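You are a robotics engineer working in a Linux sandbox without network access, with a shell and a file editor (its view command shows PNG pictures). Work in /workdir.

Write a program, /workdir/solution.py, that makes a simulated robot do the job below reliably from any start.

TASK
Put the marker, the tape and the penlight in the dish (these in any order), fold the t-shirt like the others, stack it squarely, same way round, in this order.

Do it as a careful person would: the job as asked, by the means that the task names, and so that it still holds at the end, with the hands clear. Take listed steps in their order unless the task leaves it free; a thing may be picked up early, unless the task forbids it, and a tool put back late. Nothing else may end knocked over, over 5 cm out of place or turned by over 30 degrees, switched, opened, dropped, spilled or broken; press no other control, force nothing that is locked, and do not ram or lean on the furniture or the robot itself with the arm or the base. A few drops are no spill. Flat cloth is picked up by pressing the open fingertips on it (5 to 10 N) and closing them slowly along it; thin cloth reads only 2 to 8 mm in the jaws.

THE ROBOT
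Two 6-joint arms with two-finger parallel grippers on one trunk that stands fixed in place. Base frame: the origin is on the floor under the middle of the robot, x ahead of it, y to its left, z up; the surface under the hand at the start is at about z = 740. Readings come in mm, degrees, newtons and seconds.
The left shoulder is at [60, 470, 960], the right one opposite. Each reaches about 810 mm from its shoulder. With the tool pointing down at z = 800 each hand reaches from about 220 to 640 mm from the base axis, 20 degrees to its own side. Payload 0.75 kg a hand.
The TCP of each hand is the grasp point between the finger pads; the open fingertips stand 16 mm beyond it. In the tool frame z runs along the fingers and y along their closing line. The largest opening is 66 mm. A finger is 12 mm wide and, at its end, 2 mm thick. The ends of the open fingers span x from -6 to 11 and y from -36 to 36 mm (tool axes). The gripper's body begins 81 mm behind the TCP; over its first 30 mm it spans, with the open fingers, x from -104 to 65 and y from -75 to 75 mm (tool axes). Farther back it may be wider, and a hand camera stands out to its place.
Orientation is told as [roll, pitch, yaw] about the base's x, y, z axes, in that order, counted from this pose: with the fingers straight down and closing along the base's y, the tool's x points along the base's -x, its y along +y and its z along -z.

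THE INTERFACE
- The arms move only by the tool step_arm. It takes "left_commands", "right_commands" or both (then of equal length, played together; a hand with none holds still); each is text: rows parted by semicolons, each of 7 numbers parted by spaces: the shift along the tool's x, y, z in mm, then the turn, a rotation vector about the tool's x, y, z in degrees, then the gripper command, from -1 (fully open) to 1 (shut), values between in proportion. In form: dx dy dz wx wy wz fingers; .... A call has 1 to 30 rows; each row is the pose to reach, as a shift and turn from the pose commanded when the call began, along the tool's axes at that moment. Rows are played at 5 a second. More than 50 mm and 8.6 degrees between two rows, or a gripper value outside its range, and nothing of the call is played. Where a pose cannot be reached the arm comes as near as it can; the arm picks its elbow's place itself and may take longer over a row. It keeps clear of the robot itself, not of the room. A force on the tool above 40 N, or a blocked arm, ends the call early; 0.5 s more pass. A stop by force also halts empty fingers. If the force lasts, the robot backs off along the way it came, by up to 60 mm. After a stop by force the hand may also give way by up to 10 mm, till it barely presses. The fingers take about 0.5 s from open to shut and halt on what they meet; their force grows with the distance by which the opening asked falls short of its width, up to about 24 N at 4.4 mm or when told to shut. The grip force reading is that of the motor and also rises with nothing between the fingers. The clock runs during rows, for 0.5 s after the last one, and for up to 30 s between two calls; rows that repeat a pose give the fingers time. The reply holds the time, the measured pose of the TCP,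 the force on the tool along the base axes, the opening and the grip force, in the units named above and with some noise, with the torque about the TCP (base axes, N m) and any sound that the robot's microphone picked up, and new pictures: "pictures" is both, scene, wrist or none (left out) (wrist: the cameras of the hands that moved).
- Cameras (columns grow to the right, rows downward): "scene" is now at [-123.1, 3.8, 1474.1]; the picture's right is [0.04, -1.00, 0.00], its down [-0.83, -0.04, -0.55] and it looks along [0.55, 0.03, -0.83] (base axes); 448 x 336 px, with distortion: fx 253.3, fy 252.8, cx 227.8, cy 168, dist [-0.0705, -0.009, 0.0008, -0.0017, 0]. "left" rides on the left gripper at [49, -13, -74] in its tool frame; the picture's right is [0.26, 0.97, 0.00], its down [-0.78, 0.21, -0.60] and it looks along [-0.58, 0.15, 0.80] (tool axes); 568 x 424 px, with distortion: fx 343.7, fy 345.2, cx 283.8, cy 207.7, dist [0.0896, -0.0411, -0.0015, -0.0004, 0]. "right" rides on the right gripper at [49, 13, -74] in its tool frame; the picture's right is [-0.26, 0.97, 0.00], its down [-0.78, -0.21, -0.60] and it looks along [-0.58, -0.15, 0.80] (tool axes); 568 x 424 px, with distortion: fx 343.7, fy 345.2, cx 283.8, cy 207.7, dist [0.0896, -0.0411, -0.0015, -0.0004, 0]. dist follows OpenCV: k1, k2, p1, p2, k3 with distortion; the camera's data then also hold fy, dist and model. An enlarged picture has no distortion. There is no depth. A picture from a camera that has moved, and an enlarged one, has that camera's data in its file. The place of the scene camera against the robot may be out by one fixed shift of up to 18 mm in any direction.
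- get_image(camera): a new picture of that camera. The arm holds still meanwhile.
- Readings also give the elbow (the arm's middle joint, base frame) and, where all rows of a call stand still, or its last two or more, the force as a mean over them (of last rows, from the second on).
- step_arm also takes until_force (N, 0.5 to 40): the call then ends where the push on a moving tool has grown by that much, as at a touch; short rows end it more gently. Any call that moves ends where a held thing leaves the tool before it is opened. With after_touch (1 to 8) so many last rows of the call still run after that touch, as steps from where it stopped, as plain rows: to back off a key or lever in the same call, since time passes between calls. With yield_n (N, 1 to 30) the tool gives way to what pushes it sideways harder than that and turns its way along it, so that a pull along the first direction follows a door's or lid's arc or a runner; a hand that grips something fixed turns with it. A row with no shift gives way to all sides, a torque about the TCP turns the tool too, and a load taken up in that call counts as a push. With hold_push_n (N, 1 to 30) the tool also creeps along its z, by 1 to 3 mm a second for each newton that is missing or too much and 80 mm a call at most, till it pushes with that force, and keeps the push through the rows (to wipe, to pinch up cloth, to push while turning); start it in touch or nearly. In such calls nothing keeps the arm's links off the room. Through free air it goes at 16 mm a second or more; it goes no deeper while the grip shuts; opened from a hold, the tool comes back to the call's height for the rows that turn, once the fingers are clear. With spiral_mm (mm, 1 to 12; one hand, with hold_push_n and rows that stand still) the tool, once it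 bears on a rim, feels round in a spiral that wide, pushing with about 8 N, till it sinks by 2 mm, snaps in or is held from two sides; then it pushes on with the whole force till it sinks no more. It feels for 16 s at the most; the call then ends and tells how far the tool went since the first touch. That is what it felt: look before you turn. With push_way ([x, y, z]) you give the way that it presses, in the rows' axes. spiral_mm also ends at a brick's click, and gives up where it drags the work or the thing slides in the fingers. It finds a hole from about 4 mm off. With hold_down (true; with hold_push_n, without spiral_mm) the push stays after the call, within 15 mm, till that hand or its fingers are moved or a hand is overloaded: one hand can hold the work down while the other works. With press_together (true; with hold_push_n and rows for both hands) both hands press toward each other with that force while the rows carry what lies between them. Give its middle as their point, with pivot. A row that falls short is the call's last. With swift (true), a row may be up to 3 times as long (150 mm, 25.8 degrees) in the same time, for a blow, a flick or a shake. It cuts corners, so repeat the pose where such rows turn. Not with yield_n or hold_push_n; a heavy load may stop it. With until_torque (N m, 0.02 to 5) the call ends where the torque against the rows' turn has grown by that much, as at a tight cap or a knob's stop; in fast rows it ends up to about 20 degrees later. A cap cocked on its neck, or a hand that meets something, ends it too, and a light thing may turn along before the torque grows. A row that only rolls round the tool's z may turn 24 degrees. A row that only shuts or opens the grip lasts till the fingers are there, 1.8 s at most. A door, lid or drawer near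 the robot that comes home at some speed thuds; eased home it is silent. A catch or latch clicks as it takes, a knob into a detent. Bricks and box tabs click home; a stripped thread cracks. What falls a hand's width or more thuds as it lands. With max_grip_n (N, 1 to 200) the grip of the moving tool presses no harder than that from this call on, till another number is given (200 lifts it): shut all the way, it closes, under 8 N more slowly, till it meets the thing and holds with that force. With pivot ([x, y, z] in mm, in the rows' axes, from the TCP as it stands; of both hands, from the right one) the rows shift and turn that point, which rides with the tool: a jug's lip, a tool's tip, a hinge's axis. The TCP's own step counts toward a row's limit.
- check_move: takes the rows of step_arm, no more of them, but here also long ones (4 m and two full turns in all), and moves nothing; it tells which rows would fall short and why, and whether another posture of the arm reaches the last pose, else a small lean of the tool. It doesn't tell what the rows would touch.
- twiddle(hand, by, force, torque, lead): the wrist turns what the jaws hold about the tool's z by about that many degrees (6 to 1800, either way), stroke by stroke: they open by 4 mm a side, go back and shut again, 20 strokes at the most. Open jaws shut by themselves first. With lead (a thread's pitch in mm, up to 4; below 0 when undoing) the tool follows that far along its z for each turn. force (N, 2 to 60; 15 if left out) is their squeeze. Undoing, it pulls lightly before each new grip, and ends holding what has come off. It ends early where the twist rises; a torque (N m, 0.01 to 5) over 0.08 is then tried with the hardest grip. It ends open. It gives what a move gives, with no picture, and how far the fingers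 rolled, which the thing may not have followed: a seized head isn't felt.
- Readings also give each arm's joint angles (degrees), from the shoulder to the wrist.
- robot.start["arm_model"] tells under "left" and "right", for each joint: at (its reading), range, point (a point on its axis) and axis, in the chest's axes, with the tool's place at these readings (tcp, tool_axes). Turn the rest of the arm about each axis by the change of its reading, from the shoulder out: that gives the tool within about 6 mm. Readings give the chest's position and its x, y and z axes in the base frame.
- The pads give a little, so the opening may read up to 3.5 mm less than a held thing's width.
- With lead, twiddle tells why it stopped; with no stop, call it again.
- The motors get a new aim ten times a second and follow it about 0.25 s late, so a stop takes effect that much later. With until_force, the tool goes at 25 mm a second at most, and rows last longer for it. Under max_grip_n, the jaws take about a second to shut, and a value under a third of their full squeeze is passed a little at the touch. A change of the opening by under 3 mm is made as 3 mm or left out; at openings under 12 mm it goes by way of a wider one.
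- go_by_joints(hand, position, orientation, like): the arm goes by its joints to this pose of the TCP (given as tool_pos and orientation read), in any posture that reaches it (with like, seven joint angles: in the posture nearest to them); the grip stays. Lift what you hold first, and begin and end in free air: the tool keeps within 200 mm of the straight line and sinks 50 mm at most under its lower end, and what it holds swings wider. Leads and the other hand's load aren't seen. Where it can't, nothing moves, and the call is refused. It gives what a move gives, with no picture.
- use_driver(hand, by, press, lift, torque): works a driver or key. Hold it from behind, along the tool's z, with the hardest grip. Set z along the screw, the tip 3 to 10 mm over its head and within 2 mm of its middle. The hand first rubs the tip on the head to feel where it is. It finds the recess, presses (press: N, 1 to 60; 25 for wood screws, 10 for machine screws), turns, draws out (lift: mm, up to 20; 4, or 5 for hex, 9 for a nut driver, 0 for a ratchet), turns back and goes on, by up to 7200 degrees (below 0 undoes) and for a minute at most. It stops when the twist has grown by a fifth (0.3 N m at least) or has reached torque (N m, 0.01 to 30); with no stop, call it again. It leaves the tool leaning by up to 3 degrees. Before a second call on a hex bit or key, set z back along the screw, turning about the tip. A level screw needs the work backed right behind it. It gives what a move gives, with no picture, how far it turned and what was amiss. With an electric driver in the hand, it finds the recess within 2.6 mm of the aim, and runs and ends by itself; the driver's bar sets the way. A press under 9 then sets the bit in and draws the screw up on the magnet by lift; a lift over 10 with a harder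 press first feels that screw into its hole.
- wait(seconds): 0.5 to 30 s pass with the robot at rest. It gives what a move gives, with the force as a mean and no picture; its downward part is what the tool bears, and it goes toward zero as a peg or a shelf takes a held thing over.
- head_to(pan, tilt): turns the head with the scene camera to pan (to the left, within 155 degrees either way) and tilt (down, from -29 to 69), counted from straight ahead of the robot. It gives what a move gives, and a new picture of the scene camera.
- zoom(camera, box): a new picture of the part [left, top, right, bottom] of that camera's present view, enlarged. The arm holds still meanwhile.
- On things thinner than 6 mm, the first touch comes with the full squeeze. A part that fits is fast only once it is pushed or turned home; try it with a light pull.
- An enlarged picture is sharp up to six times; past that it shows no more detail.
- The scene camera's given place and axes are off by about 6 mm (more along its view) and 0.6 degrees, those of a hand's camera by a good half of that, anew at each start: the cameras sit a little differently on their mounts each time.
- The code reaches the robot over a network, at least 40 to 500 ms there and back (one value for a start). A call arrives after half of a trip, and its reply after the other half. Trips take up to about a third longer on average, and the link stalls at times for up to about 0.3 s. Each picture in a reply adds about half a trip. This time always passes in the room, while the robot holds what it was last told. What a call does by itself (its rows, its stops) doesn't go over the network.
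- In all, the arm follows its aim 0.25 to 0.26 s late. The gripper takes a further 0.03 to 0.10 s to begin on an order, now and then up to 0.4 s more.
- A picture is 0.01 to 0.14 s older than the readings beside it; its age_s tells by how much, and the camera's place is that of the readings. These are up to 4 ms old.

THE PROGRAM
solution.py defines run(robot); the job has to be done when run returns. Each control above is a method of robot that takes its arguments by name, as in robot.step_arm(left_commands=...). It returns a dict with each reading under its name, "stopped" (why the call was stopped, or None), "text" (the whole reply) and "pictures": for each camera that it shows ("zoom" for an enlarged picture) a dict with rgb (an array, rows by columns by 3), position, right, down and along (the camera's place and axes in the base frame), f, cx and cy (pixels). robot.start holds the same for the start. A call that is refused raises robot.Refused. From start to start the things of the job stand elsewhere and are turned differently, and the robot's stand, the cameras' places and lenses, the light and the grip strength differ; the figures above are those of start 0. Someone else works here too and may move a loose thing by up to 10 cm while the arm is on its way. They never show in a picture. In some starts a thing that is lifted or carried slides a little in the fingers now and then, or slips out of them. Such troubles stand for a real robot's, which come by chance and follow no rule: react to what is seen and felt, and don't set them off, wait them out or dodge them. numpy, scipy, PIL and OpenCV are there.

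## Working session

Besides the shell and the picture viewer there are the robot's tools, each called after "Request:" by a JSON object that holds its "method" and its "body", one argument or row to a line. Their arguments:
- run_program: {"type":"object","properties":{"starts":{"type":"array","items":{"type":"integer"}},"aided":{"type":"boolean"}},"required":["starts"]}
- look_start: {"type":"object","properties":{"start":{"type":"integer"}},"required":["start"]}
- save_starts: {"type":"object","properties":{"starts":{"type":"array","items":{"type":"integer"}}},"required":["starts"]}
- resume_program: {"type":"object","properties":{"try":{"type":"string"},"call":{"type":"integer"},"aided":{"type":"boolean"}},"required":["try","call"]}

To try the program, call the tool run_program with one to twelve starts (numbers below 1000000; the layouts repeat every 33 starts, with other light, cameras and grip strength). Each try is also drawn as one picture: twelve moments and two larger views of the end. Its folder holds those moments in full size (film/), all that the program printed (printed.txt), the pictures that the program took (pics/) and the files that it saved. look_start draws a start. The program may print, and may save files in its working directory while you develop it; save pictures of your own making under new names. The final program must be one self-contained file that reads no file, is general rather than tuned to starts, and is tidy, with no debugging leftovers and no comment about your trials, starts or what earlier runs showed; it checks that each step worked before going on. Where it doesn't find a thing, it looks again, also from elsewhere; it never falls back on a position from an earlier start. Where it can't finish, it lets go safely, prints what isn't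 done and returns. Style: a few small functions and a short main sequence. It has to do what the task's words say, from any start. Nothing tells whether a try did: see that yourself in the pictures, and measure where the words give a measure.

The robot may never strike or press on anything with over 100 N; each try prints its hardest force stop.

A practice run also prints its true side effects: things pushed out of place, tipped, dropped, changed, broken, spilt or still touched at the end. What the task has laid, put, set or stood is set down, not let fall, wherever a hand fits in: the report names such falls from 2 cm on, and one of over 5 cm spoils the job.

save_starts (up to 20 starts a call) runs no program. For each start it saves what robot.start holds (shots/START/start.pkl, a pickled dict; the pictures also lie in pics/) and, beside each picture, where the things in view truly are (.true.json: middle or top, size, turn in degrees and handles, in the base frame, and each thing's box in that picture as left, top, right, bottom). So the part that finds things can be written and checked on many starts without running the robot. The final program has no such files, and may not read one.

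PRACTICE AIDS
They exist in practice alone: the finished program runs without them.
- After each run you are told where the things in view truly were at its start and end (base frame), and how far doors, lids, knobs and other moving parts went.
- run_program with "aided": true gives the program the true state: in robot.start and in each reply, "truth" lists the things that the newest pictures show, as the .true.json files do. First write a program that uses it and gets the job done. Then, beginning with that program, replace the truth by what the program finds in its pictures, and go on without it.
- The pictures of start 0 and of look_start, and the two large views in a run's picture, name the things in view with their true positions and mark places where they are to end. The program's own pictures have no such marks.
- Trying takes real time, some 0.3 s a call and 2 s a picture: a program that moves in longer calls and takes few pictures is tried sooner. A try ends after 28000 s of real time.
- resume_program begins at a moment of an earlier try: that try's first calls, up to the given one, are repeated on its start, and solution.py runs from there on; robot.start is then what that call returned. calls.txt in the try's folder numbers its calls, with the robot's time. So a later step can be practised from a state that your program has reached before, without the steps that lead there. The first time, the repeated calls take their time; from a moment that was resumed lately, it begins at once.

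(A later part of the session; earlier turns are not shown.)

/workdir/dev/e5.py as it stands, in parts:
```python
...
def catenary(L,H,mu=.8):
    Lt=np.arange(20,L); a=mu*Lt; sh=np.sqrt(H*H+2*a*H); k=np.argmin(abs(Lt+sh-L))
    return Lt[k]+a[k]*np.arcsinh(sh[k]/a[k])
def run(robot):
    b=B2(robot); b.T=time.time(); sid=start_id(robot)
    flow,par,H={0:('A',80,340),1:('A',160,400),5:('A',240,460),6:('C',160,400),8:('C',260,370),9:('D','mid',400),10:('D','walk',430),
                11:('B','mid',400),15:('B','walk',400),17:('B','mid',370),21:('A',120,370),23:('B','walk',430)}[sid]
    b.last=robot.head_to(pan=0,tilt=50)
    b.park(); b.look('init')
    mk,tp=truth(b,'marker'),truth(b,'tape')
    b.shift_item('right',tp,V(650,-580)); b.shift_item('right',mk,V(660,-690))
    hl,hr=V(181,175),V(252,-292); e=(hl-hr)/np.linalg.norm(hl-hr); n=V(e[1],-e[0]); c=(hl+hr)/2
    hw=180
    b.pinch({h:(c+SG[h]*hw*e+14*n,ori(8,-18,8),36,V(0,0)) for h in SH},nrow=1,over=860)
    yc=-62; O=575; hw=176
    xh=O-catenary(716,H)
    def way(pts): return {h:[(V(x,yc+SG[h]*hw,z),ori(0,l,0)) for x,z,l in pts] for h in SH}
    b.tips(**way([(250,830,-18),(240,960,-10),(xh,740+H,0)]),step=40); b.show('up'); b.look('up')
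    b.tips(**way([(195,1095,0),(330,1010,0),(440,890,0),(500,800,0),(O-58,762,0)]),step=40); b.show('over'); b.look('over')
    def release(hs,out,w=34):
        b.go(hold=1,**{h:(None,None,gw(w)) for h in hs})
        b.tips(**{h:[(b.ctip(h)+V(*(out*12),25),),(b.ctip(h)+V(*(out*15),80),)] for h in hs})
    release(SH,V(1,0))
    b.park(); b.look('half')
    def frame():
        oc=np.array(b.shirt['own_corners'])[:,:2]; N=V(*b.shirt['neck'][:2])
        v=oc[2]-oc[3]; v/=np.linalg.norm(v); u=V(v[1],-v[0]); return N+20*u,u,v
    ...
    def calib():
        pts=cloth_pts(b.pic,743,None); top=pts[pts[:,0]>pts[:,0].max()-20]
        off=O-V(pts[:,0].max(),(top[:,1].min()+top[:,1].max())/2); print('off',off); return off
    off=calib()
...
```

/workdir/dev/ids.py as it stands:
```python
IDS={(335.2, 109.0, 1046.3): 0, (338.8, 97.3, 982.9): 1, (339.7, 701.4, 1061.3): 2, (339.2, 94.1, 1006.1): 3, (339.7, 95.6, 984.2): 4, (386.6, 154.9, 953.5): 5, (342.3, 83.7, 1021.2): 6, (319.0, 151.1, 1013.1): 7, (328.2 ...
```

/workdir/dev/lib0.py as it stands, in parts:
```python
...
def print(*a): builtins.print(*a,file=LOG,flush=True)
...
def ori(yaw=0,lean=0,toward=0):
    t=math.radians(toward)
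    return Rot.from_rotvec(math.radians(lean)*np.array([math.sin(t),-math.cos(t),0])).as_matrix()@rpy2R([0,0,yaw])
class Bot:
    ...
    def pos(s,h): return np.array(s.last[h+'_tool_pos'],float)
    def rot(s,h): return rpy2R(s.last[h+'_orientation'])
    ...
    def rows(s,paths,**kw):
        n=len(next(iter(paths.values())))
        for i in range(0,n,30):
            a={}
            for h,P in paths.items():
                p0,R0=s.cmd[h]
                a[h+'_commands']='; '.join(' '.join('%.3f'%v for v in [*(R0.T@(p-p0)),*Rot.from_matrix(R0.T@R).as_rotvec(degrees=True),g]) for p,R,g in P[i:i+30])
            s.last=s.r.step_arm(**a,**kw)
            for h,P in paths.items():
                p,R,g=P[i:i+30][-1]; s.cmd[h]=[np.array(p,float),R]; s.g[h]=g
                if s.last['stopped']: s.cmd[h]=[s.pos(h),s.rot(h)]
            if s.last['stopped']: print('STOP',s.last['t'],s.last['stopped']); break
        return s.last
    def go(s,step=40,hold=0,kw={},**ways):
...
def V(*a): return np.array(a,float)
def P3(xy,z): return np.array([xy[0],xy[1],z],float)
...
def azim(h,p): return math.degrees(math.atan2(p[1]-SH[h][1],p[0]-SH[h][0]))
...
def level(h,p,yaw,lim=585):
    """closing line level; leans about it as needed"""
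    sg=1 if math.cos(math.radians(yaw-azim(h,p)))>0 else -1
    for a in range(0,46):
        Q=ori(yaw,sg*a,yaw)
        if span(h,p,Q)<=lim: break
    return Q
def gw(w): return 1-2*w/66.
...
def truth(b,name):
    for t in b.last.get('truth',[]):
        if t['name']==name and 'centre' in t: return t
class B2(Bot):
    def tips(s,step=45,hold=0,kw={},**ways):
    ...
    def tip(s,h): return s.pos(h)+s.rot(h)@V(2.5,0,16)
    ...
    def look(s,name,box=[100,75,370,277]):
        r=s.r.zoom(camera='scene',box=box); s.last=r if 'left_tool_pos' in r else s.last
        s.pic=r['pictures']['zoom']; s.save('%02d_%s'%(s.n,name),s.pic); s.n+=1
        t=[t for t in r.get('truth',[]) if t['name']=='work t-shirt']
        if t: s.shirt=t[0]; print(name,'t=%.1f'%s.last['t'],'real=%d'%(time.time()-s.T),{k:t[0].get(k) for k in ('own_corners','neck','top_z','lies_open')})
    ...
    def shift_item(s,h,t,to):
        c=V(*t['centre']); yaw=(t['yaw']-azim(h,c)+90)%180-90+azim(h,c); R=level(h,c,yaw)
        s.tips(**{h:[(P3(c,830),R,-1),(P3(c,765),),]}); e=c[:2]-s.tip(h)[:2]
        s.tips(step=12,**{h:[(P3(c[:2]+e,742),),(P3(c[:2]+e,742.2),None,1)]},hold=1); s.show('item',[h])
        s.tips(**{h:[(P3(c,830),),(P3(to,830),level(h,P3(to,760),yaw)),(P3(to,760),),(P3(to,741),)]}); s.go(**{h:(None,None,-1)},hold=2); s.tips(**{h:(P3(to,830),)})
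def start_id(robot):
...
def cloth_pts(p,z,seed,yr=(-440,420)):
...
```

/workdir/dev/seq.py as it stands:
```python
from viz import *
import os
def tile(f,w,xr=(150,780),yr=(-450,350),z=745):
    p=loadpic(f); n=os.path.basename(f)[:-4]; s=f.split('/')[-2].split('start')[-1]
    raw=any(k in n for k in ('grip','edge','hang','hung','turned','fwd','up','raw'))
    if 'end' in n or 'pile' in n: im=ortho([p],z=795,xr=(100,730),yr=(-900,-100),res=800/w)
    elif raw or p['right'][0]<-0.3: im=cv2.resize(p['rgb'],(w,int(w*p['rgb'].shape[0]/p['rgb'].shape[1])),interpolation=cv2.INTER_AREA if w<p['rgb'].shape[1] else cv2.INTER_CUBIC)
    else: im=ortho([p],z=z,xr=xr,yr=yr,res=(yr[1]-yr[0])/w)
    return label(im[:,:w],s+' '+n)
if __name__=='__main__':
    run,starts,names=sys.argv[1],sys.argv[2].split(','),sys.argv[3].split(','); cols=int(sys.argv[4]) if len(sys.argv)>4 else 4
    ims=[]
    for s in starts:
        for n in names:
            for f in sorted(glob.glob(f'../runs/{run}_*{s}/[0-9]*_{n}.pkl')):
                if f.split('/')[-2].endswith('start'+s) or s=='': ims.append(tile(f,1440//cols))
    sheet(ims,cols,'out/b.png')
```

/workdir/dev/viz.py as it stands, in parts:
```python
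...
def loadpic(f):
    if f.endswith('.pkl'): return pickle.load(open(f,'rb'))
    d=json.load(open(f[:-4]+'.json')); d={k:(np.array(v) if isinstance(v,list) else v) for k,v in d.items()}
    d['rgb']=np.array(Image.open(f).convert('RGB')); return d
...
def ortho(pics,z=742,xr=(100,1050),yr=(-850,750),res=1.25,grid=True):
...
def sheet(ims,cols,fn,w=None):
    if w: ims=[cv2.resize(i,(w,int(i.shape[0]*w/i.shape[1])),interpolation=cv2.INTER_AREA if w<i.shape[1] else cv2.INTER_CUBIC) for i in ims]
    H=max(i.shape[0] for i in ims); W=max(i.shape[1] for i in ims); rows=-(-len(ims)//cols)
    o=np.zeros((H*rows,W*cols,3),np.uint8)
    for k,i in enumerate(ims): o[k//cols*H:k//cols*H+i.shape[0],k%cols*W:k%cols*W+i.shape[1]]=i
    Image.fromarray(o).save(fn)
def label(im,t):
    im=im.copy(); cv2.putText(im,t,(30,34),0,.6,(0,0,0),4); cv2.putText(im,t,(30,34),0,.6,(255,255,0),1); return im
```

View /workdir/dev/out/b.png

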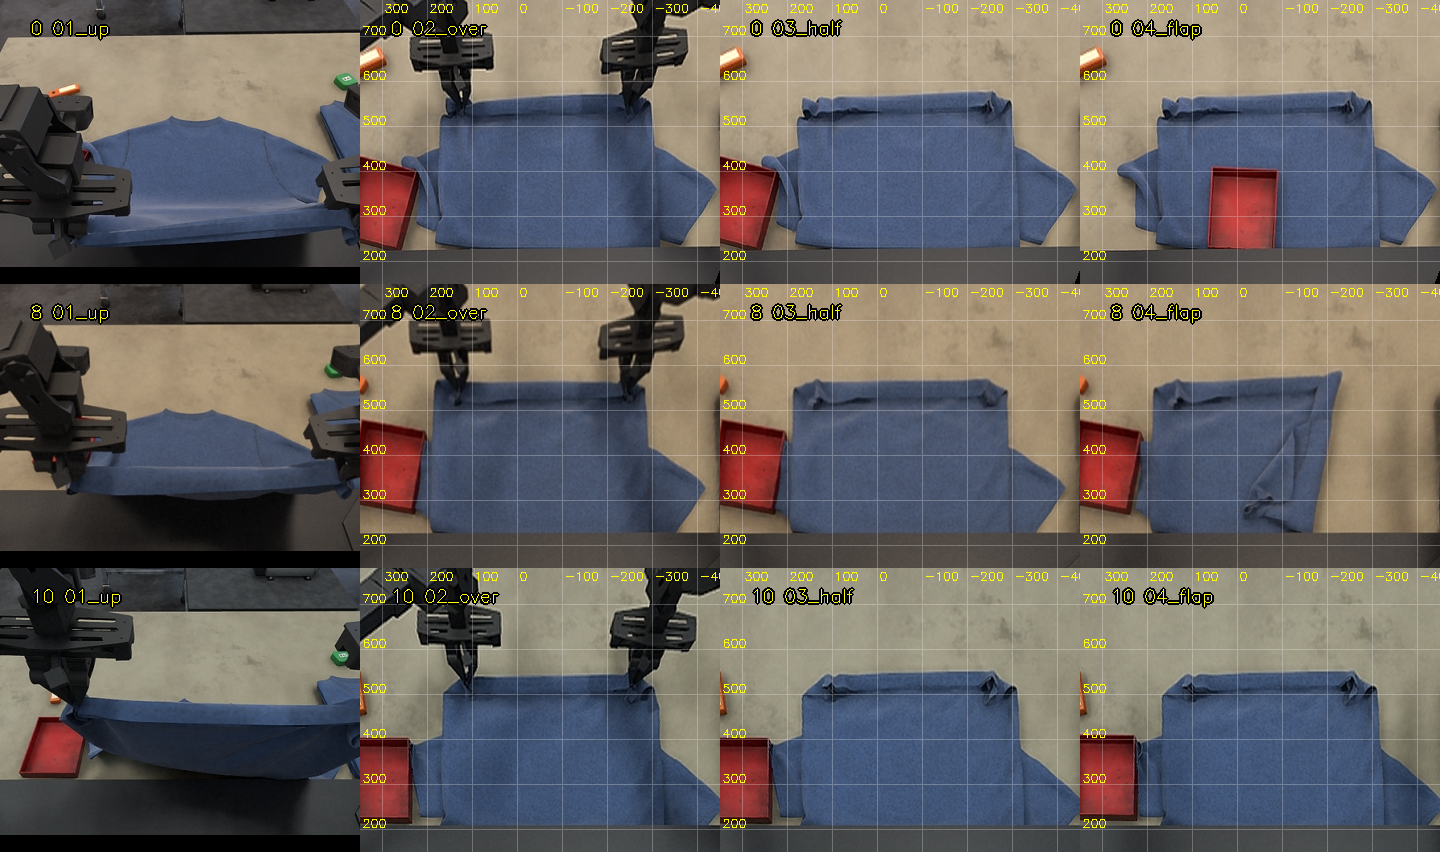

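```bash
cd /workdir; grep -h "^up t.*neck" runs/009_start{0,8,10}/log.txt | cut -c1-220;  grep -h "^up t.* l p" runs/009_start{0,8,10}/log.txt | cut -c1-60
python3 - <<'EOF'
import json
for s in range(33):
    T={ (t['name'],'top' in t):t for t in json.load(open(f'shots/{s}/pics/000_scene.true.json'))['things']}
    w=T.get(('work t-shirt',False)); d=T.get(('dish',False))
    if w and d: print(s,[d['centre'][0]-w['neck'][0]+723,d['centre'][1]-w['neck'][1]-59],d['yaw'],end=' | ')
s=open('dev/lib0.py').read()
s=s.replace("""            if s.last['stopped']: print('STOP'""","""                elif np.linalg.norm((s.pos(h)-s.cmd[h][0])*[1,1,.7])>20:
                    print('SHORT',h,s.pos(h)-s.cmd[h][0],s.last['text'][:300].replace('\\n',' | ')); s.cmd[h]=[s.pos(h),s.rot(h)]
            if s.last['stopped']: print('STOP'""")
s=s.replace("(P3(to,830),level(h,P3(to,760),yaw))","(P3(to,830),level(h,P3(to,760),0 if t['name']=='tape' else -20))")
open('dev/lib0.py','w').write(s)
EOF
```

```text
up t=39.4 real=252 {'own_corners': [[23.0, -236.0, 1044.0], [23.0, 137.0, 1051.0], [397.0, 248.0, 769.0], [363.0, -417.0, 745.0]], 'neck': [499.0, -80.0, 742.0], 'top_z': 1089.0, 'lies_open': 0.68}
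up t=39.1 real=268 {'own_corners': [[51.0, -249.0, 1075.0], [63.0, 130.0, 1067.0], [411.0, 182.0, 756.0], [335.0, -405.0, 745.0]], 'neck': [471.0, -67.0, 742.0], 'top_z': 1120.0, 'lies_open': 0.6}
up t=38.7 real=268 {'own_corners': [[84.0, -224.0, 1129.0], [105.0, 116.0, 1150.0], [397.0, 239.0, 744.0], [278.0, -426.0, 744.0]], 'neck': [453.0, -106.0, 742.0], 'top_z': 1181.0, 'lies_open': 0.53}
up t=39.4 l p=[38.9, 113.0, 1087.2] err=[ 0.1 -1.  -8.8] o=[
up t=39.1 l p=[65.4, 112.1, 1120.8] err=[-0.  -1.9 -5.2] o=[
up t=38.7 l p=[124.0, 115.2, 1186.7] err=[-1.4  1.2  0.7] o=
0 [314.0, 303.0] -106.0 | 1 [308.0, 309.0] -91.0 | 3 [317.0, 321.0] -78.0 | 4 [308.0, 297.0] -87.0 | 5 [315.0, 272.0] -83.0 | 6 [311.0, 273.0] -85.0 | 7 [297.0, 320.0] -84.0 | 8 [356.0, 277.0] -100.0 | 9 [313.0, 294.0] -98.0 | 10 [308.0, 309.0] -90.0 | 11 [323.0, 278.0] -99.0 | 12 [287.0, 315.0] -93.0 | 13 [299.0, 330.0] -87.0 | 14 [316.0, 302.0] -84.0 | 15 [296.0, 277.0] -100.0 | 16 [302.0, 334.0] -99.0 | 17 [301.0, 266.0] -88.0 | 18 [296.0, 299.0] -96.0 | 19 [297.0, 307.0] -87.0 | 20 [302.0, 338.0] -109.0 | 21 [324.0, 351.0] -91.0 | 22 [299.0, 301.0] -102.0 | 23 [292.0, 337.0] -87.0 | 24 [309.0, 316.0] -91.0 | 25 [303.0, 329.0] -79.0 | 26 [303.0, 278.0] -97.0 | 27 [300.0, 345.0] -97.0 | 28 [334.0, 344.0] -91.0 | 29 [368.0, 297.0] -85.0 | 30 [322.0, 311.0] -88.0 | 31 [316.0, 268.0] -87.0 | 32 [297.0, 304.0] -94.0 | 
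```

```bash
cd /workdir; python3 - <<'EOF'
s=open('dev/e5.py').read()
s=s.replace("""    hl,hr=V(181""","""    pl,ds=truth(b,'penlight'),truth(b,'dish'); dc=V(*ds['centre'][:2])
    c=V(*pl['centre']); yaw=(pl['yaw']-azim('left',c)+90)%180-90+azim('left',c); R=level('left',c,yaw)
    b.tips(left=[(P3(c,830),R,-1),(P3(c,765),)]); e=c[:2]-b.tip('left')[:2]
    b.tips(step=12,left=[(P3(c[:2]+e,741),),(P3(c[:2]+e,741.2),None,1)],hold=1)
    q=dc+V(0,-15); b.tips(left=[(P3(c,830),),(P3(q,830),ori(0)),(P3(q,770),),(P3(q,745),)]); b.go(left=(None,None,gw(45)),hold=2)
    q=dc+V(0,40); b.tips(left=[(P3(dc+V(0,-15),810),),(P3(q,810),ori(-90),-1),(P3(q,752),)]); b.tips(step=20,left=[(V(dc[0],400+58,752),),(V(dc[0],400+45,752),),(V(dc[0],400+45,830),)])
    hl,hr=V(181""")
s=s.replace("xh=O-catenary(716,H)","xh=O-catenary(660,H)")
s=s.replace("""{0:('A',80,340),1:('A',160,400),5:('A',240,460),6:('C',160,400),8:('C',260,370),9:('D','mid',400),10:('D','walk',430),
                11:('B','mid',400),15:('B','walk',400),17:('B','mid',370),21:('A',120,370),23:('B','walk',430)}""","""{0:('A',80,340),1:('A',160,300),5:('A',240,360),6:('C',160,340),8:('C',260,320),9:('D','mid',340),10:('D','walk',340),
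                11:('B','mid',340),15:('B','walk',320)}""")
s=s.replace("b.shift_item('right',tp,V(650,-580)); b.shift_item('right',mk,V(660,-690))","b.shift_item('right',tp,V(640,-560)); b.shift_item('right',mk,V(670,-650))")
s=s.replace("(195,1095,0),(330,1010,0)","(205,1070,0),(330,1000,0)")
s=s.replace("""        pts=cloth_pts(b.pic,743,None); top=pts[pts[:,0]>pts[:,0].max()-20]
        off=O-V(pts[:,0].max(),(top[:,1].min()+top[:,1].max())/2); print('off',off); return off""","""        pts=cloth_pts(b.pic,745,None); oc=np.array(b.shirt['own_corners'])
        off=V(0,(oc[2,1]+oc[3,1])/2-(pts[:,1].min()+pts[:,1].max())/2); print('off',off); return off""")
open('dev/e5.py','w').write(s)
EOF
cat dev/lib0.py dev/ids.py dev/e5.py > solution.py
```

```text
(no output)
```

Request:
{"method": "run_program", "body": {
  "starts": [0,1,5,6,8,9,10,11,15],
  "aided": true
}}

```text
start 0: the program ran to its end; ended at 115 s after 60 calls; force stops 0; side effects: none; picture: runs/010_start0/film.png
truly, at the start (base frame, mm): marker middle [273.0, -326.0, 751.0], turned -13.0 degrees; dish top [314.0, 303.0, 744.0], turned -106.0 degrees; tape middle [431.0, -345.0, 753.0], turned -73.0 degrees; penlight middle [623.0, 333.0, 749.0], turned 114.0 degrees; work t-shirt middle [490.0, -58.0, 750.0], its own corners (two of the hem, then the upper outer ends) [[252.0, -292.0, 742.0], [181.0, 175.0, 750.0], [569.0, 280.0, 747.0], [679.0, -398.0, 744.0]], the middle of its top edge [723.0, -59.0, 742.0], 73% lying open; dish middle [314.0, 303.0, 755.0], turned -106.0 degrees
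truly, at the end (base frame, mm): marker middle [672.0, -640.0, 751.0], turned -16.0 degrees; dish top [332.0, 391.0, 744.0], turned -90.0 degrees; tape middle [637.0, -556.0, 753.0], turned 180.0 degrees; penlight middle [338.0, 372.0, 753.0], turned -164.0 degrees; work t-shirt middle [388.0, -94.0, 749.0], its own corners (two of the hem, then the upper outer ends) [[486.0, -251.0, 751.0], [515.0, 38.0, 757.0], [418.0, -34.0, 768.0], [423.0, -396.0, 745.0]], the middle of its top edge [534.0, -48.0, 742.0], 39% lying open; dish middle [332.0, 391.0, 755.0], turned -90.0 degrees

start 1: the program ran to its end; ended at 123 s after 60 calls; force stops 0; side effects: none; picture: runs/010_start1/film.png
truly, at the start (base frame, mm): marker middle [333.0, -344.0, 751.0], turned 27.0 degrees; dish top [308.0, 309.0, 744.0], turned -91.0 degrees; tape middle [462.0, -349.0, 753.0], turned -96.0 degrees; penlight middle [543.0, 386.0, 749.0], turned -2.0 degrees; work t-shirt middle [490.0, -58.0, 750.0], its own corners (two of the hem, then the upper outer ends) [[252.0, -292.0, 742.0], [181.0, 175.0, 750.0], [569.0, 280.0, 747.0], [679.0, -398.0, 744.0]], the middle of its top edge [723.0, -59.0, 742.0], 73% lying open; dish middle [308.0, 309.0, 755.0], turned -91.0 degrees
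truly, at the end (base frame, mm): marker middle [667.0, -653.0, 751.0], turned -24.0 degrees; dish top [312.0, 391.0, 744.0], turned -89.0 degrees; tape middle [636.0, -560.0, 753.0], turned 179.0 degrees; penlight middle [314.0, 368.0, 753.0], turned 3.0 degrees; work t-shirt middle [369.0, -563.0, 793.0], its own corners (two of the hem, then the upper outer ends) [[465.0, -438.0, 782.0], [430.0, -642.0, 785.0], [402.0, -558.0, 781.0], [373.0, -512.0, 780.0]], the middle of its top edge [509.0, -574.0, 794.0], 26% lying open; dish middle [312.0, 391.0, 755.0], turned -89.0 degrees

start 5: the program ran to its end; ended at 107 s after 60 calls; force stops 0; side effects: none; picture: runs/010_start5/film.png
truly, at the start (base frame, mm): marker middle [279.0, -356.0, 751.0], turned 4.0 degrees; dish top [315.0, 272.0, 744.0], turned -83.0 degrees; tape middle [470.0, -362.0, 753.0], turned -109.0 degrees; penlight middle [568.0, 382.0, 749.0], turned -2.0 degrees; work t-shirt middle [490.0, -58.0, 750.0], its own corners (two of the hem, then the upper outer ends) [[252.0, -292.0, 742.0], [181.0, 175.0, 750.0], [569.0, 280.0, 747.0], [679.0, -398.0, 744.0]], the middle of its top edge [723.0, -59.0, 742.0], 73% lying open; dish middle [315.0, 272.0, 755.0], turned -83.0 degrees
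truly, at the end (base frame, mm): marker middle [672.0, -645.0, 751.0], turned -18.0 degrees; tape middle [641.0, -553.0, 753.0], turned 180.0 degrees; penlight middle [316.0, 373.0, 753.0], turned -2.0 degrees; work t-shirt middle [392.0, -95.0, 749.0], its own corners (two of the hem, then the upper outer ends) [[491.0, -258.0, 751.0], [497.0, 74.0, 757.0], [428.0, -26.0, 769.0], [420.0, -406.0, 745.0]], the middle of its top edge [540.0, -60.0, 742.0], 40% lying open; dish middle [312.0, 392.0, 755.0], turned -87.0 degrees

start 6: the program ran to its end; ended at 128 s after 67 calls; force stops 0; side effects: none; picture: runs/010_start6/film.png
truly, at the start (base frame, mm): marker middle [342.0, -344.0, 751.0], turned 10.0 degrees; dish top [311.0, 273.0, 744.0], turned -85.0 degrees; tape middle [479.0, -344.0, 753.0], turned -97.0 degrees; penlight middle [440.0, 259.0, 749.0], turned -96.0 degrees; work t-shirt middle [490.0, -58.0, 750.0], its own corners (two of the hem, then the upper outer ends) [[252.0, -292.0, 742.0], [181.0, 175.0, 750.0], [569.0, 280.0, 747.0], [679.0, -398.0, 744.0]], the middle of its top edge [723.0, -59.0, 742.0], 73% lying open; dish middle [311.0, 273.0, 755.0], turned -85.0 degrees
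truly, at the end (base frame, mm):

start 8: the program ran to its end; ended at 134 s after 67 calls; force stops 0; side effects: none; picture: runs/010_start8/film.png
truly, at the start (base frame, mm): marker middle [296.0, -342.0, 751.0], turned -32.0 degrees; dish top [356.0, 277.0, 744.0], turned -100.0 degrees; tape middle [476.0, -343.0, 753.0], turned -84.0 degrees; penlight middle [559.0, 372.0, 749.0], turned -119.0 degrees; work t-shirt middle [490.0, -58.0, 750.0], its own corners (two of the hem, then the upper outer ends) [[252.0, -292.0, 742.0], [181.0, 175.0, 750.0], [569.0, 280.0, 747.0], [679.0, -398.0, 744.0]], the middle of its top edge [723.0, -59.0, 742.0], 73% lying open; dish middle [356.0, 277.0, 755.0], turned -100.0 degrees
truly, at the end (base frame, mm): marker middle [670.0, -641.0, 751.0], turned -15.0 degrees; dish top [369.0, 393.0, 744.0], turned -88.0 degrees; tape middle [638.0, -554.0, 753.0], turned 179.0 degrees; penlight middle [376.0, 381.0, 753.0], turned -168.0 degrees; work t-shirt middle [369.0, -550.0, 793.0], its own corners (two of the hem, then the upper outer ends) [[475.0, -428.0, 781.0], [476.0, -572.0, 781.0], [395.0, -655.0, 781.0], [338.0, -470.0, 786.0]], the middle of its top edge [452.0, -541.0, 787.0], 25% lying open; dish middle [369.0, 393.0, 755.0], turned -88.0 degrees

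start 9: the program ran to its end; ended at 130 s after 54 calls; force stops 0; side effects: none; picture: runs/010_start9/film.png
truly, at the start (base frame, mm): marker middle [306.0, -332.0, 751.0], turned -23.0 degrees; dish top [313.0, 294.0, 744.0], turned -98.0 degrees; tape middle [469.0, -342.0, 753.0], turned -92.0 degrees; penlight middle [603.0, 339.0, 749.0], turned 177.0 degrees; work t-shirt middle [490.0, -58.0, 750.0], its own corners (two of the hem, then the upper outer ends) [[252.0, -292.0, 742.0], [181.0, 175.0, 750.0], [569.0, 280.0, 747.0], [679.0, -398.0, 744.0]], the middle of its top edge [723.0, -59.0, 742.0], 73% lying open; dish middle [313.0, 294.0, 755.0], turned -98.0 degrees
truly, at the end (base frame, mm): marker middle [670.0, -648.0, 751.0], turned -20.0 degrees; dish top [328.0, 394.0, 744.0], turned -86.0 degrees; tape middle [641.0, -557.0, 753.0], turned 180.0 degrees; penlight middle [335.0, 375.0, 753.0], turned -167.0 degrees; work t-shirt middle [382.0, -92.0, 749.0], its own corners (two of the hem, then the upper outer ends) [[484.0, -241.0, 754.0], [540.0, 60.0, 751.0], [343.0, -11.0, 781.0], [416.0, -397.0, 745.0]], the middle of its top edge [533.0, -51.0, 742.0], 40% lying open; dish middle [328.0, 394.0, 755.0], turned -86.0 degrees

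start 10: the program ran to its end; ended at 155 s after 82 calls; force stops 1, the hardest at 50 N; side effects: crew pile was pushed out of place; crew pile was pushed out of place; picture: runs/010_start10/film.png
truly, at the start (base frame, mm): marker middle [321.0, -360.0, 751.0], turned -7.0 degrees; dish top [308.0, 309.0, 744.0], turned -90.0 degrees; tape middle [455.0, -359.0, 753.0], turned -78.0 degrees; penlight middle [507.0, 360.0, 749.0], turned 9.0 degrees; work t-shirt middle [490.0, -58.0, 750.0], its own corners (two of the hem, then the upper outer ends) [[252.0, -292.0, 742.0], [181.0, 175.0, 750.0], [569.0, 280.0, 747.0], [679.0, -398.0, 744.0]], the middle of its top edge [723.0, -59.0, 742.0], 73% lying open; dish middle [308.0, 309.0, 755.0], turned -90.0 degrees; folded t-shirt middle [382.0, -586.0, 769.0], turned -89.0 degrees; folded t-shirt middle [400.0, -593.0, 749.0], turned -91.0 degrees
truly, at the end (base frame, mm): marker middle [669.0, -653.0, 751.0], turned -22.0 degrees; dish top [306.0, 392.0, 744.0], turned -91.0 degrees; tape middle [640.0, -565.0, 753.0], turned -173.0 degrees; penlight middle [311.0, 373.0, 753.0], turned 0.0 degrees; work t-shirt middle [466.0, -511.0, 764.0], its own corners (two of the hem, then the upper outer ends) [[474.0, -671.0, 792.0], [616.0, -492.0, 753.0], [507.0, -491.0, 768.0], [435.0, -532.0, 803.0]], the middle of its top edge [567.0, -596.0, 743.0], 24% lying open; dish middle [306.0, 392.0, 755.0], turned -91.0 degrees

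start 11: the program ran to its end; ended at 123 s after 59 calls; force stops 0; side effects: none; picture: runs/010_start11/film.png
truly, at the start (base frame, mm): marker middle [270.0, -320.0, 751.0], turned 10.0 degrees; dish top [323.0, 278.0, 744.0], turned -99.0 degrees; tape middle [450.0, -333.0, 753.0], turned -97.0 degrees; penlight middle [519.0, 427.0, 749.0], turned 70.0 degrees; work t-shirt middle [490.0, -58.0, 750.0], its own corners (two of the hem, then the upper outer ends) [[252.0, -292.0, 742.0], [181.0, 175.0, 750.0], [569.0, 280.0, 747.0], [679.0, -398.0, 744.0]], the middle of its top edge [723.0, -59.0, 742.0], 73% lying open; dish middle [323.0, 278.0, 755.0], turned -99.0 degrees
truly, at the end (base frame, mm): marker middle [672.0, -647.0, 751.0], turned -20.0 degrees; dish top [332.0, 388.0, 744.0], turned -94.0 degrees; tape middle [642.0, -559.0, 753.0], turned -180.0 degrees; penlight middle [340.0, 361.0, 753.0], turned 4.0 degrees; work t-shirt middle [357.0, -343.0, 760.0], its own corners (two of the hem, then the upper outer ends) [[484.0, -445.0, 799.0], [470.0, -139.0, 773.0], [357.0, -2.0, 747.0], [401.0, -693.0, 782.0]], the middle of its top edge [502.0, -346.0, 742.0], 50% lying open; dish middle [332.0, 388.0, 755.0], turned -94.0 degrees

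start 15: the program ran to its end; ended at 184 s after 87 calls; force stops 1, the hardest at 53 N; side effects: none; picture: runs/010_start15/film.png
truly, at the start (base frame, mm): marker middle [311.0, -334.0, 751.0], turned -27.0 degrees; dish top [296.0, 277.0, 744.0], turned -100.0 degrees; tape middle [497.0, -358.0, 753.0], turned -96.0 degrees; penlight middle [509.0, 339.0, 749.0], turned -90.0 degrees; work t-shirt middle [490.0, -58.0, 750.0], its own corners (two of the hem, then the upper outer ends) [[252.0, -292.0, 742.0], [181.0, 175.0, 750.0], [569.0, 280.0, 747.0], [679.0, -398.0, 744.0]], the middle of its top edge [723.0, -59.0, 742.0], 73% lying open; dish middle [296.0, 277.0, 755.0], turned -100.0 degrees
truly, at the end (base frame, mm): marker middle [674.0, -650.0, 751.0], turned -23.0 degrees; dish top [310.0, 393.0, 744.0], turned -89.0 degrees; tape middle [638.0, -558.0, 753.0], turned 180.0 degrees; penlight middle [507.0, 343.0, 749.0], turned -95.0 degrees; work t-shirt middle [401.0, -516.0, 773.0], its own corners (two of the hem, then the upper outer ends) [[504.0, -671.0, 788.0], [528.0, -384.0, 761.0], [449.0, -197.0, 747.0], [361.0, -590.0, 802.0]], the middle of its top edge [550.0, -540.0, 781.0], 44% lying open; dish middle [310.0, 393.0, 755.0], turned -89.0 degrees
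```

```bash
cd /workdir; grep -h "SHORT\|STOP" runs/010_*/log.txt | cut -c1-330 | head -12; cd dev; python3 seq.py 010 1,8,6 half,flap,dragged,rawmid,rawlaid,end 6
```

```text
SHORT right [ -5.17781788   6.80957399 -26.20186083] t: 28.6 | left_tool_pos: [329.7, 518.3, 975.7] | left_orientation: [-0.8, -0.1, 0.2] | left_force: [-0.9, -0.6, 0.6] | left_moment: [0.02, 0.04, -0.02] | left_width: 66.0 | left_grasp_force: 0.0 | left_joint angles: [-10.7, -13.4, 0.0, 121.0, 0.9, 72.5, -10.8] | left_elbow: [4
SHORT right [  -1.7        -103.97232229   98.86491807] t: 97.3 | left_tool_pos: [380.6, 396.5, 911.9] | left_orientation: [-0.8, 0.5, 0.1] | left_force: [4.3, -1.2, -1.8] | left_moment: [-0.03, -0.06, 0.06] | left_width: 34.0 | left_grasp_force: 0.0 | left_joint angles: [12.4, 1.7, 0.0, 117.5, 1.0, 61.1, 12.0] | left_elbow: [12
SHORT right [  -2.07089419 -111.06525236  117.17397292] t: 98.2 | left_tool_pos: [380.6, 396.5, 912.0] | left_orientation: [-0.8, 0.5, 0.1] | left_force: [4.0, -0.4, -1.4] | left_moment: [-0.01, -0.05, 0.08] | left_width: 34.0 | left_grasp_force: 0.0 | left_joint angles: [12.4, 1.7, 0.0, 117.5, 1.0, 61.1, 12.0] | left_elbow: [12
SHORT right [ -2.6  294.05  -4.3 ] t: 100.4 | left_tool_pos: [380.5, 396.5, 912.1] | left_orientation: [-0.8, 0.5, 0.1] | left_force: [4.5, -1.3, -0.9] | left_moment: [-0.06, -0.08, 0.02] | left_width: 34.0 | left_grasp_force: 0.1 | left_joint angles: [12.4, 1.6, 0.0, 117.6, 1.0, 61.1, 12.0] | left_elbow: [127.0, 455.0, 1257.9] 
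STOP 123.5 stopped in row 4 (right hand): the force on the tool passed its limit at 50 N (the readings are from after the stop); the commanded pose is now the measured one
SHORT right [ -5.17781788   7.10957399 -27.40186083] t: 31.3 | left_tool_pos: [331.1, 517.5, 973.6] | left_orientation: [-1.0, 0.1, 0.1] | left_force: [-0.3, -1.0, 0.2] | left_moment: [0.01, 0.04, 0.0] | left_width: 66.0 | left_grasp_force: 0.1 | left_joint angles: [-10.6, -13.0, 0.0, 120.9, 1.0, 72.3, -10.9] | left_elbow: [50.8
SHORT left [ 11.4        107.05405845  97.11852455] t: 88.9 | left_tool_pos: [261.4, -228.9, 874.2] | left_orientation: [-4.7, -39.5, -76.4] | left_force: [-1.8, 5.2, 1.8] | left_moment: [-0.15, 0.01, 0.01] | left_width: 40.3 | left_grasp_force: 0.1 | left_joint angles: [71.8, 71.3, 0.0, 13.3, 9.1, 56.6, -8.7] | left_elbow: [155
SHORT right [ -7.19864412 -13.         102.2       ] t: 88.9 | left_tool_pos: [261.4, -228.9, 874.2] | left_orientation: [-4.7, -39.5, -76.4] | left_force: [-1.8, 5.2, 1.8] | left_moment: [-0.15, 0.01, 0.01] | left_width: 40.3 | left_grasp_force: 0.1 | left_joint angles: [71.8, 71.3, 0.0, 13.3, 9.1, 56.6, -8.7] | left_elbow: [15
SHORT left [ 20.85719321 114.80806843 121.49491827] t: 90.0 | left_tool_pos: [262.2, -230.4, 876.4] | left_orientation: [-4.6, -40.2, -76.4] | left_force: [0.3, -0.8, 1.5] | left_moment: [0.15, 0.1, -0.08] | left_width: 40.3 | left_grasp_force: 0.2 | left_joint angles: [71.8, 71.7, 0.0, 12.4, 9.1, 56.5, -8.6] | left_elbow: [155.
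SHORT right [-10.87859738 -19.57585184 123.12493342] t: 90.0 | left_tool_pos: [262.2, -230.4, 876.4] | left_orientation: [-4.6, -40.2, -76.4] | left_force: [0.3, -0.8, 1.5] | left_moment: [0.15, 0.1, -0.08] | left_width: 40.3 | left_grasp_force: 0.2 | left_joint angles: [71.8, 71.7, 0.0, 12.4, 9.1, 56.5, -8.6] | left_elbow: [155
SHORT left [   9.77900412  -20.6924633  -163.95555226] t: 93.4 | left_tool_pos: [250.8, -272.8, 835.0] | left_orientation: [14.8, -67.0, -92.7] | left_force: [-1.3, 0.4, 3.9] | left_moment: [0.1, 0.06, -0.09] | left_width: 0.0 | left_grasp_force: 15.9 | left_joint angles: [75.2, 68.3, 0.0, 42.2, 37.9, 2.2, -44.7] | left_elbow: [
SHORT right [  -5.99864412  -65.8        -168.7       ] t: 93.4 | left_tool_pos: [250.8, -272.8, 835.0] | left_orientation: [14.8, -67.0, -92.7] | left_force: [-1.3, 0.4, 3.9] | left_moment: [0.1, 0.06, -0.09] | left_width: 0.0 | left_grasp_force: 15.9 | left_joint angles: [75.2, 68.3, 0.0, 42.2, 37.9, 2.2, -44.7] | left_elbow: 
```

View /workdir/dev/out/b.png

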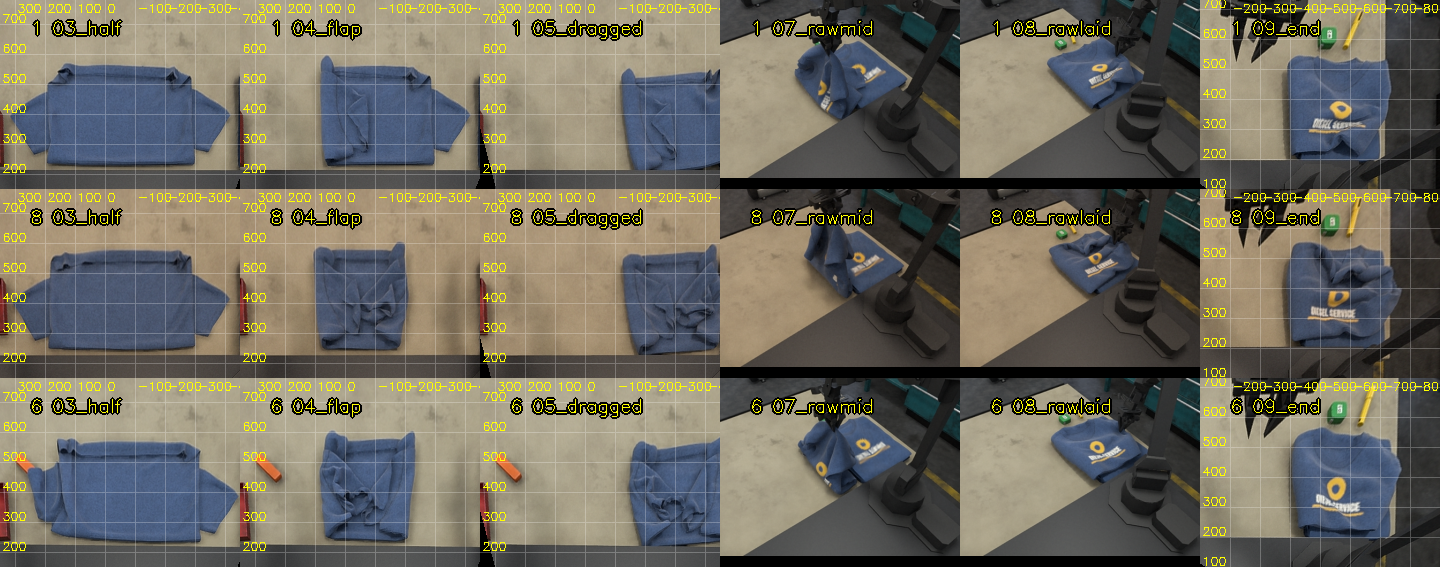

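```bash
cd /workdir/dev; python3 - <<'EOF'
from viz import *
ims=[]
for s in (1,6,8):
    for n in ('rawmid','end'):
        p=loadpic(glob.glob(f'../runs/010_start{s}/*_{n}.pkl')[0]); ims.append(label(p['rgb'],f'{s} {n}'))
    ims.append(ortho([p],z=800,xr=(150,650),yr=(-850,-300),res=1.25))
sheet(ims,3,'out/b.png')
EOF
cut -c1-220 ../runs/010_start1/log.txt | tail -18
```

```text
over t=61.2 l p=[515.9, 111.9, 780.6] err=[-3.6 -2.1  2.6] o=[0.0, 0.4, 0.0] F=[-12.5, 8.4, 1.9] w=2.7 g=32.3 stop=None
over t=61.2 r p=[514.6, -233.7, 779.1] err=[-4.9  4.3  1.1] o=[0.3, 0.9, -0.1] F=[-9.4, -3.6, 2.3] w=3.5 g=33.0 stop=None
over t=61.2 real=371 {'own_corners': [[477.0, -229.0, 751.0], [505.0, 117.0, 760.0], [413.0, 279.0, 747.0], [419.0, -411.0, 745.0]], 'neck': [542.0, -67.0, 742.0], 'top_z': 780.0, 'lies_open': 0.51}
half t=67.2 real=432 {'own_corners': [[474.0, -231.0, 754.0], [514.0, 118.0, 766.0], [413.0, 279.0, 747.0], [419.0, -411.0, 745.0]], 'neck': [541.0, -67.0, 742.0], 'top_z': 780.0, 'lies_open': 0.52}
O [560.9992439  -66.82609353] 0.498211612613642
off [  0. -17.]
down t=72.2 l p=[352.7, 232.3, 758.7] err=[ 3.  -6.2  7.7] o=[-1.1, -0.7, 0.7] F=[0.4, -1.1, 14.5] w=35.6 g=0.0 stop=None
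shut t=74.2 l p=[353.9, 233.0, 758.2] err=[ 4.2 -5.5  7.5] o=[-1.2, -0.9, 0.5] F=[1.0, -0.3, 11.9] w=3.0 g=31.0 stop=None
laid t=78.2 l p=[354.3, -77.9, 790.5] err=[ 2.1 -1.   6.6] o=[-10.0, -5.5, 1.0] F=[1.2, -2.6, 2.7] w=3.0 g=29.7 stop=None
flap t=84.0 real=648 {'own_corners': [[474.0, -230.0, 754.0], [520.0, 52.0, 756.0], [415.0, -36.0, 767.0], [419.0, -411.0, 745.0]], 'neck': [539.0, -63.0, 742.0], 'top_z': 786.0, 'lies_open': 0.38}
down t=88.3 r p=[358.3, -369.5, 758.5] err=[2.5 5.8 7.5] o=[0.9, -0.5, 0.5] F=[-3.2, -1.3, 22.5] w=34.6 g=0.1 stop=None
shut t=90.4 r p=[360.3, -370.4, 758.0] err=[4.5 4.9 7.5] o=[1.1, -1.0, 0.1] F=[-3.9, -2.7, 19.0] w=2.4 g=32.6 stop=None
dragged t=97.8 real=826 {'own_corners': [[467.0, -406.0, 762.0], [481.0, -145.0, 756.0], [386.0, -242.0, 767.0], [373.0, -512.0, 780.0]], 'neck': [510.0, -258.0, 742.0], 'top_z': 804.0, 'lies_open': 0.35}
down t=103.2 r p=[379.4, -155.7, 763.6] err=[-1.9  0.8  4.3] o=[-19.6, 0.2, 0.3] F=[-3.1, -2.5, 6.0] w=50.8 g=0.1 stop=None
shut t=105.1 r p=[382.3, -155.8, 764.4] err=[1.  0.7 8.8] o=[-19.6, 0.0, 0.2] F=[-4.8, -6.1, 12.0] w=10.0 g=31.7 stop=None
rawmid t=110.5 real=994 {'own_corners': [[471.0, -399.0, 760.0], [471.0, -398.0, 835.0], [387.0, -420.0, 765.0], [373.0, -512.0, 780.0]], 'neck': [479.0, -367.0, 808.0], 'top_z': 957.0, 'lies_open': 0.16}
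rawlaid t=114.2 real=1073 {'own_corners': [[465.0, -439.0, 783.0], [430.0, -642.0, 784.0], [403.0, -560.0, 780.0], [373.0, -512.0, 780.0]], 'neck': [507.0, -577.0, 797.0], 'top_z': 840.0, 'lies_open': 0.25}
end t=121.9 real=1128 {'own_corners': [[465.0, -438.0, 782.0], [430.0, -642.0, 785.0], [402.0, -558.0, 781.0], [373.0, -512.0, 780.0]], 'neck': [509.0, -574.0, 794.0], 'top_z': 837.0, 'lies_open': 0.26}
```

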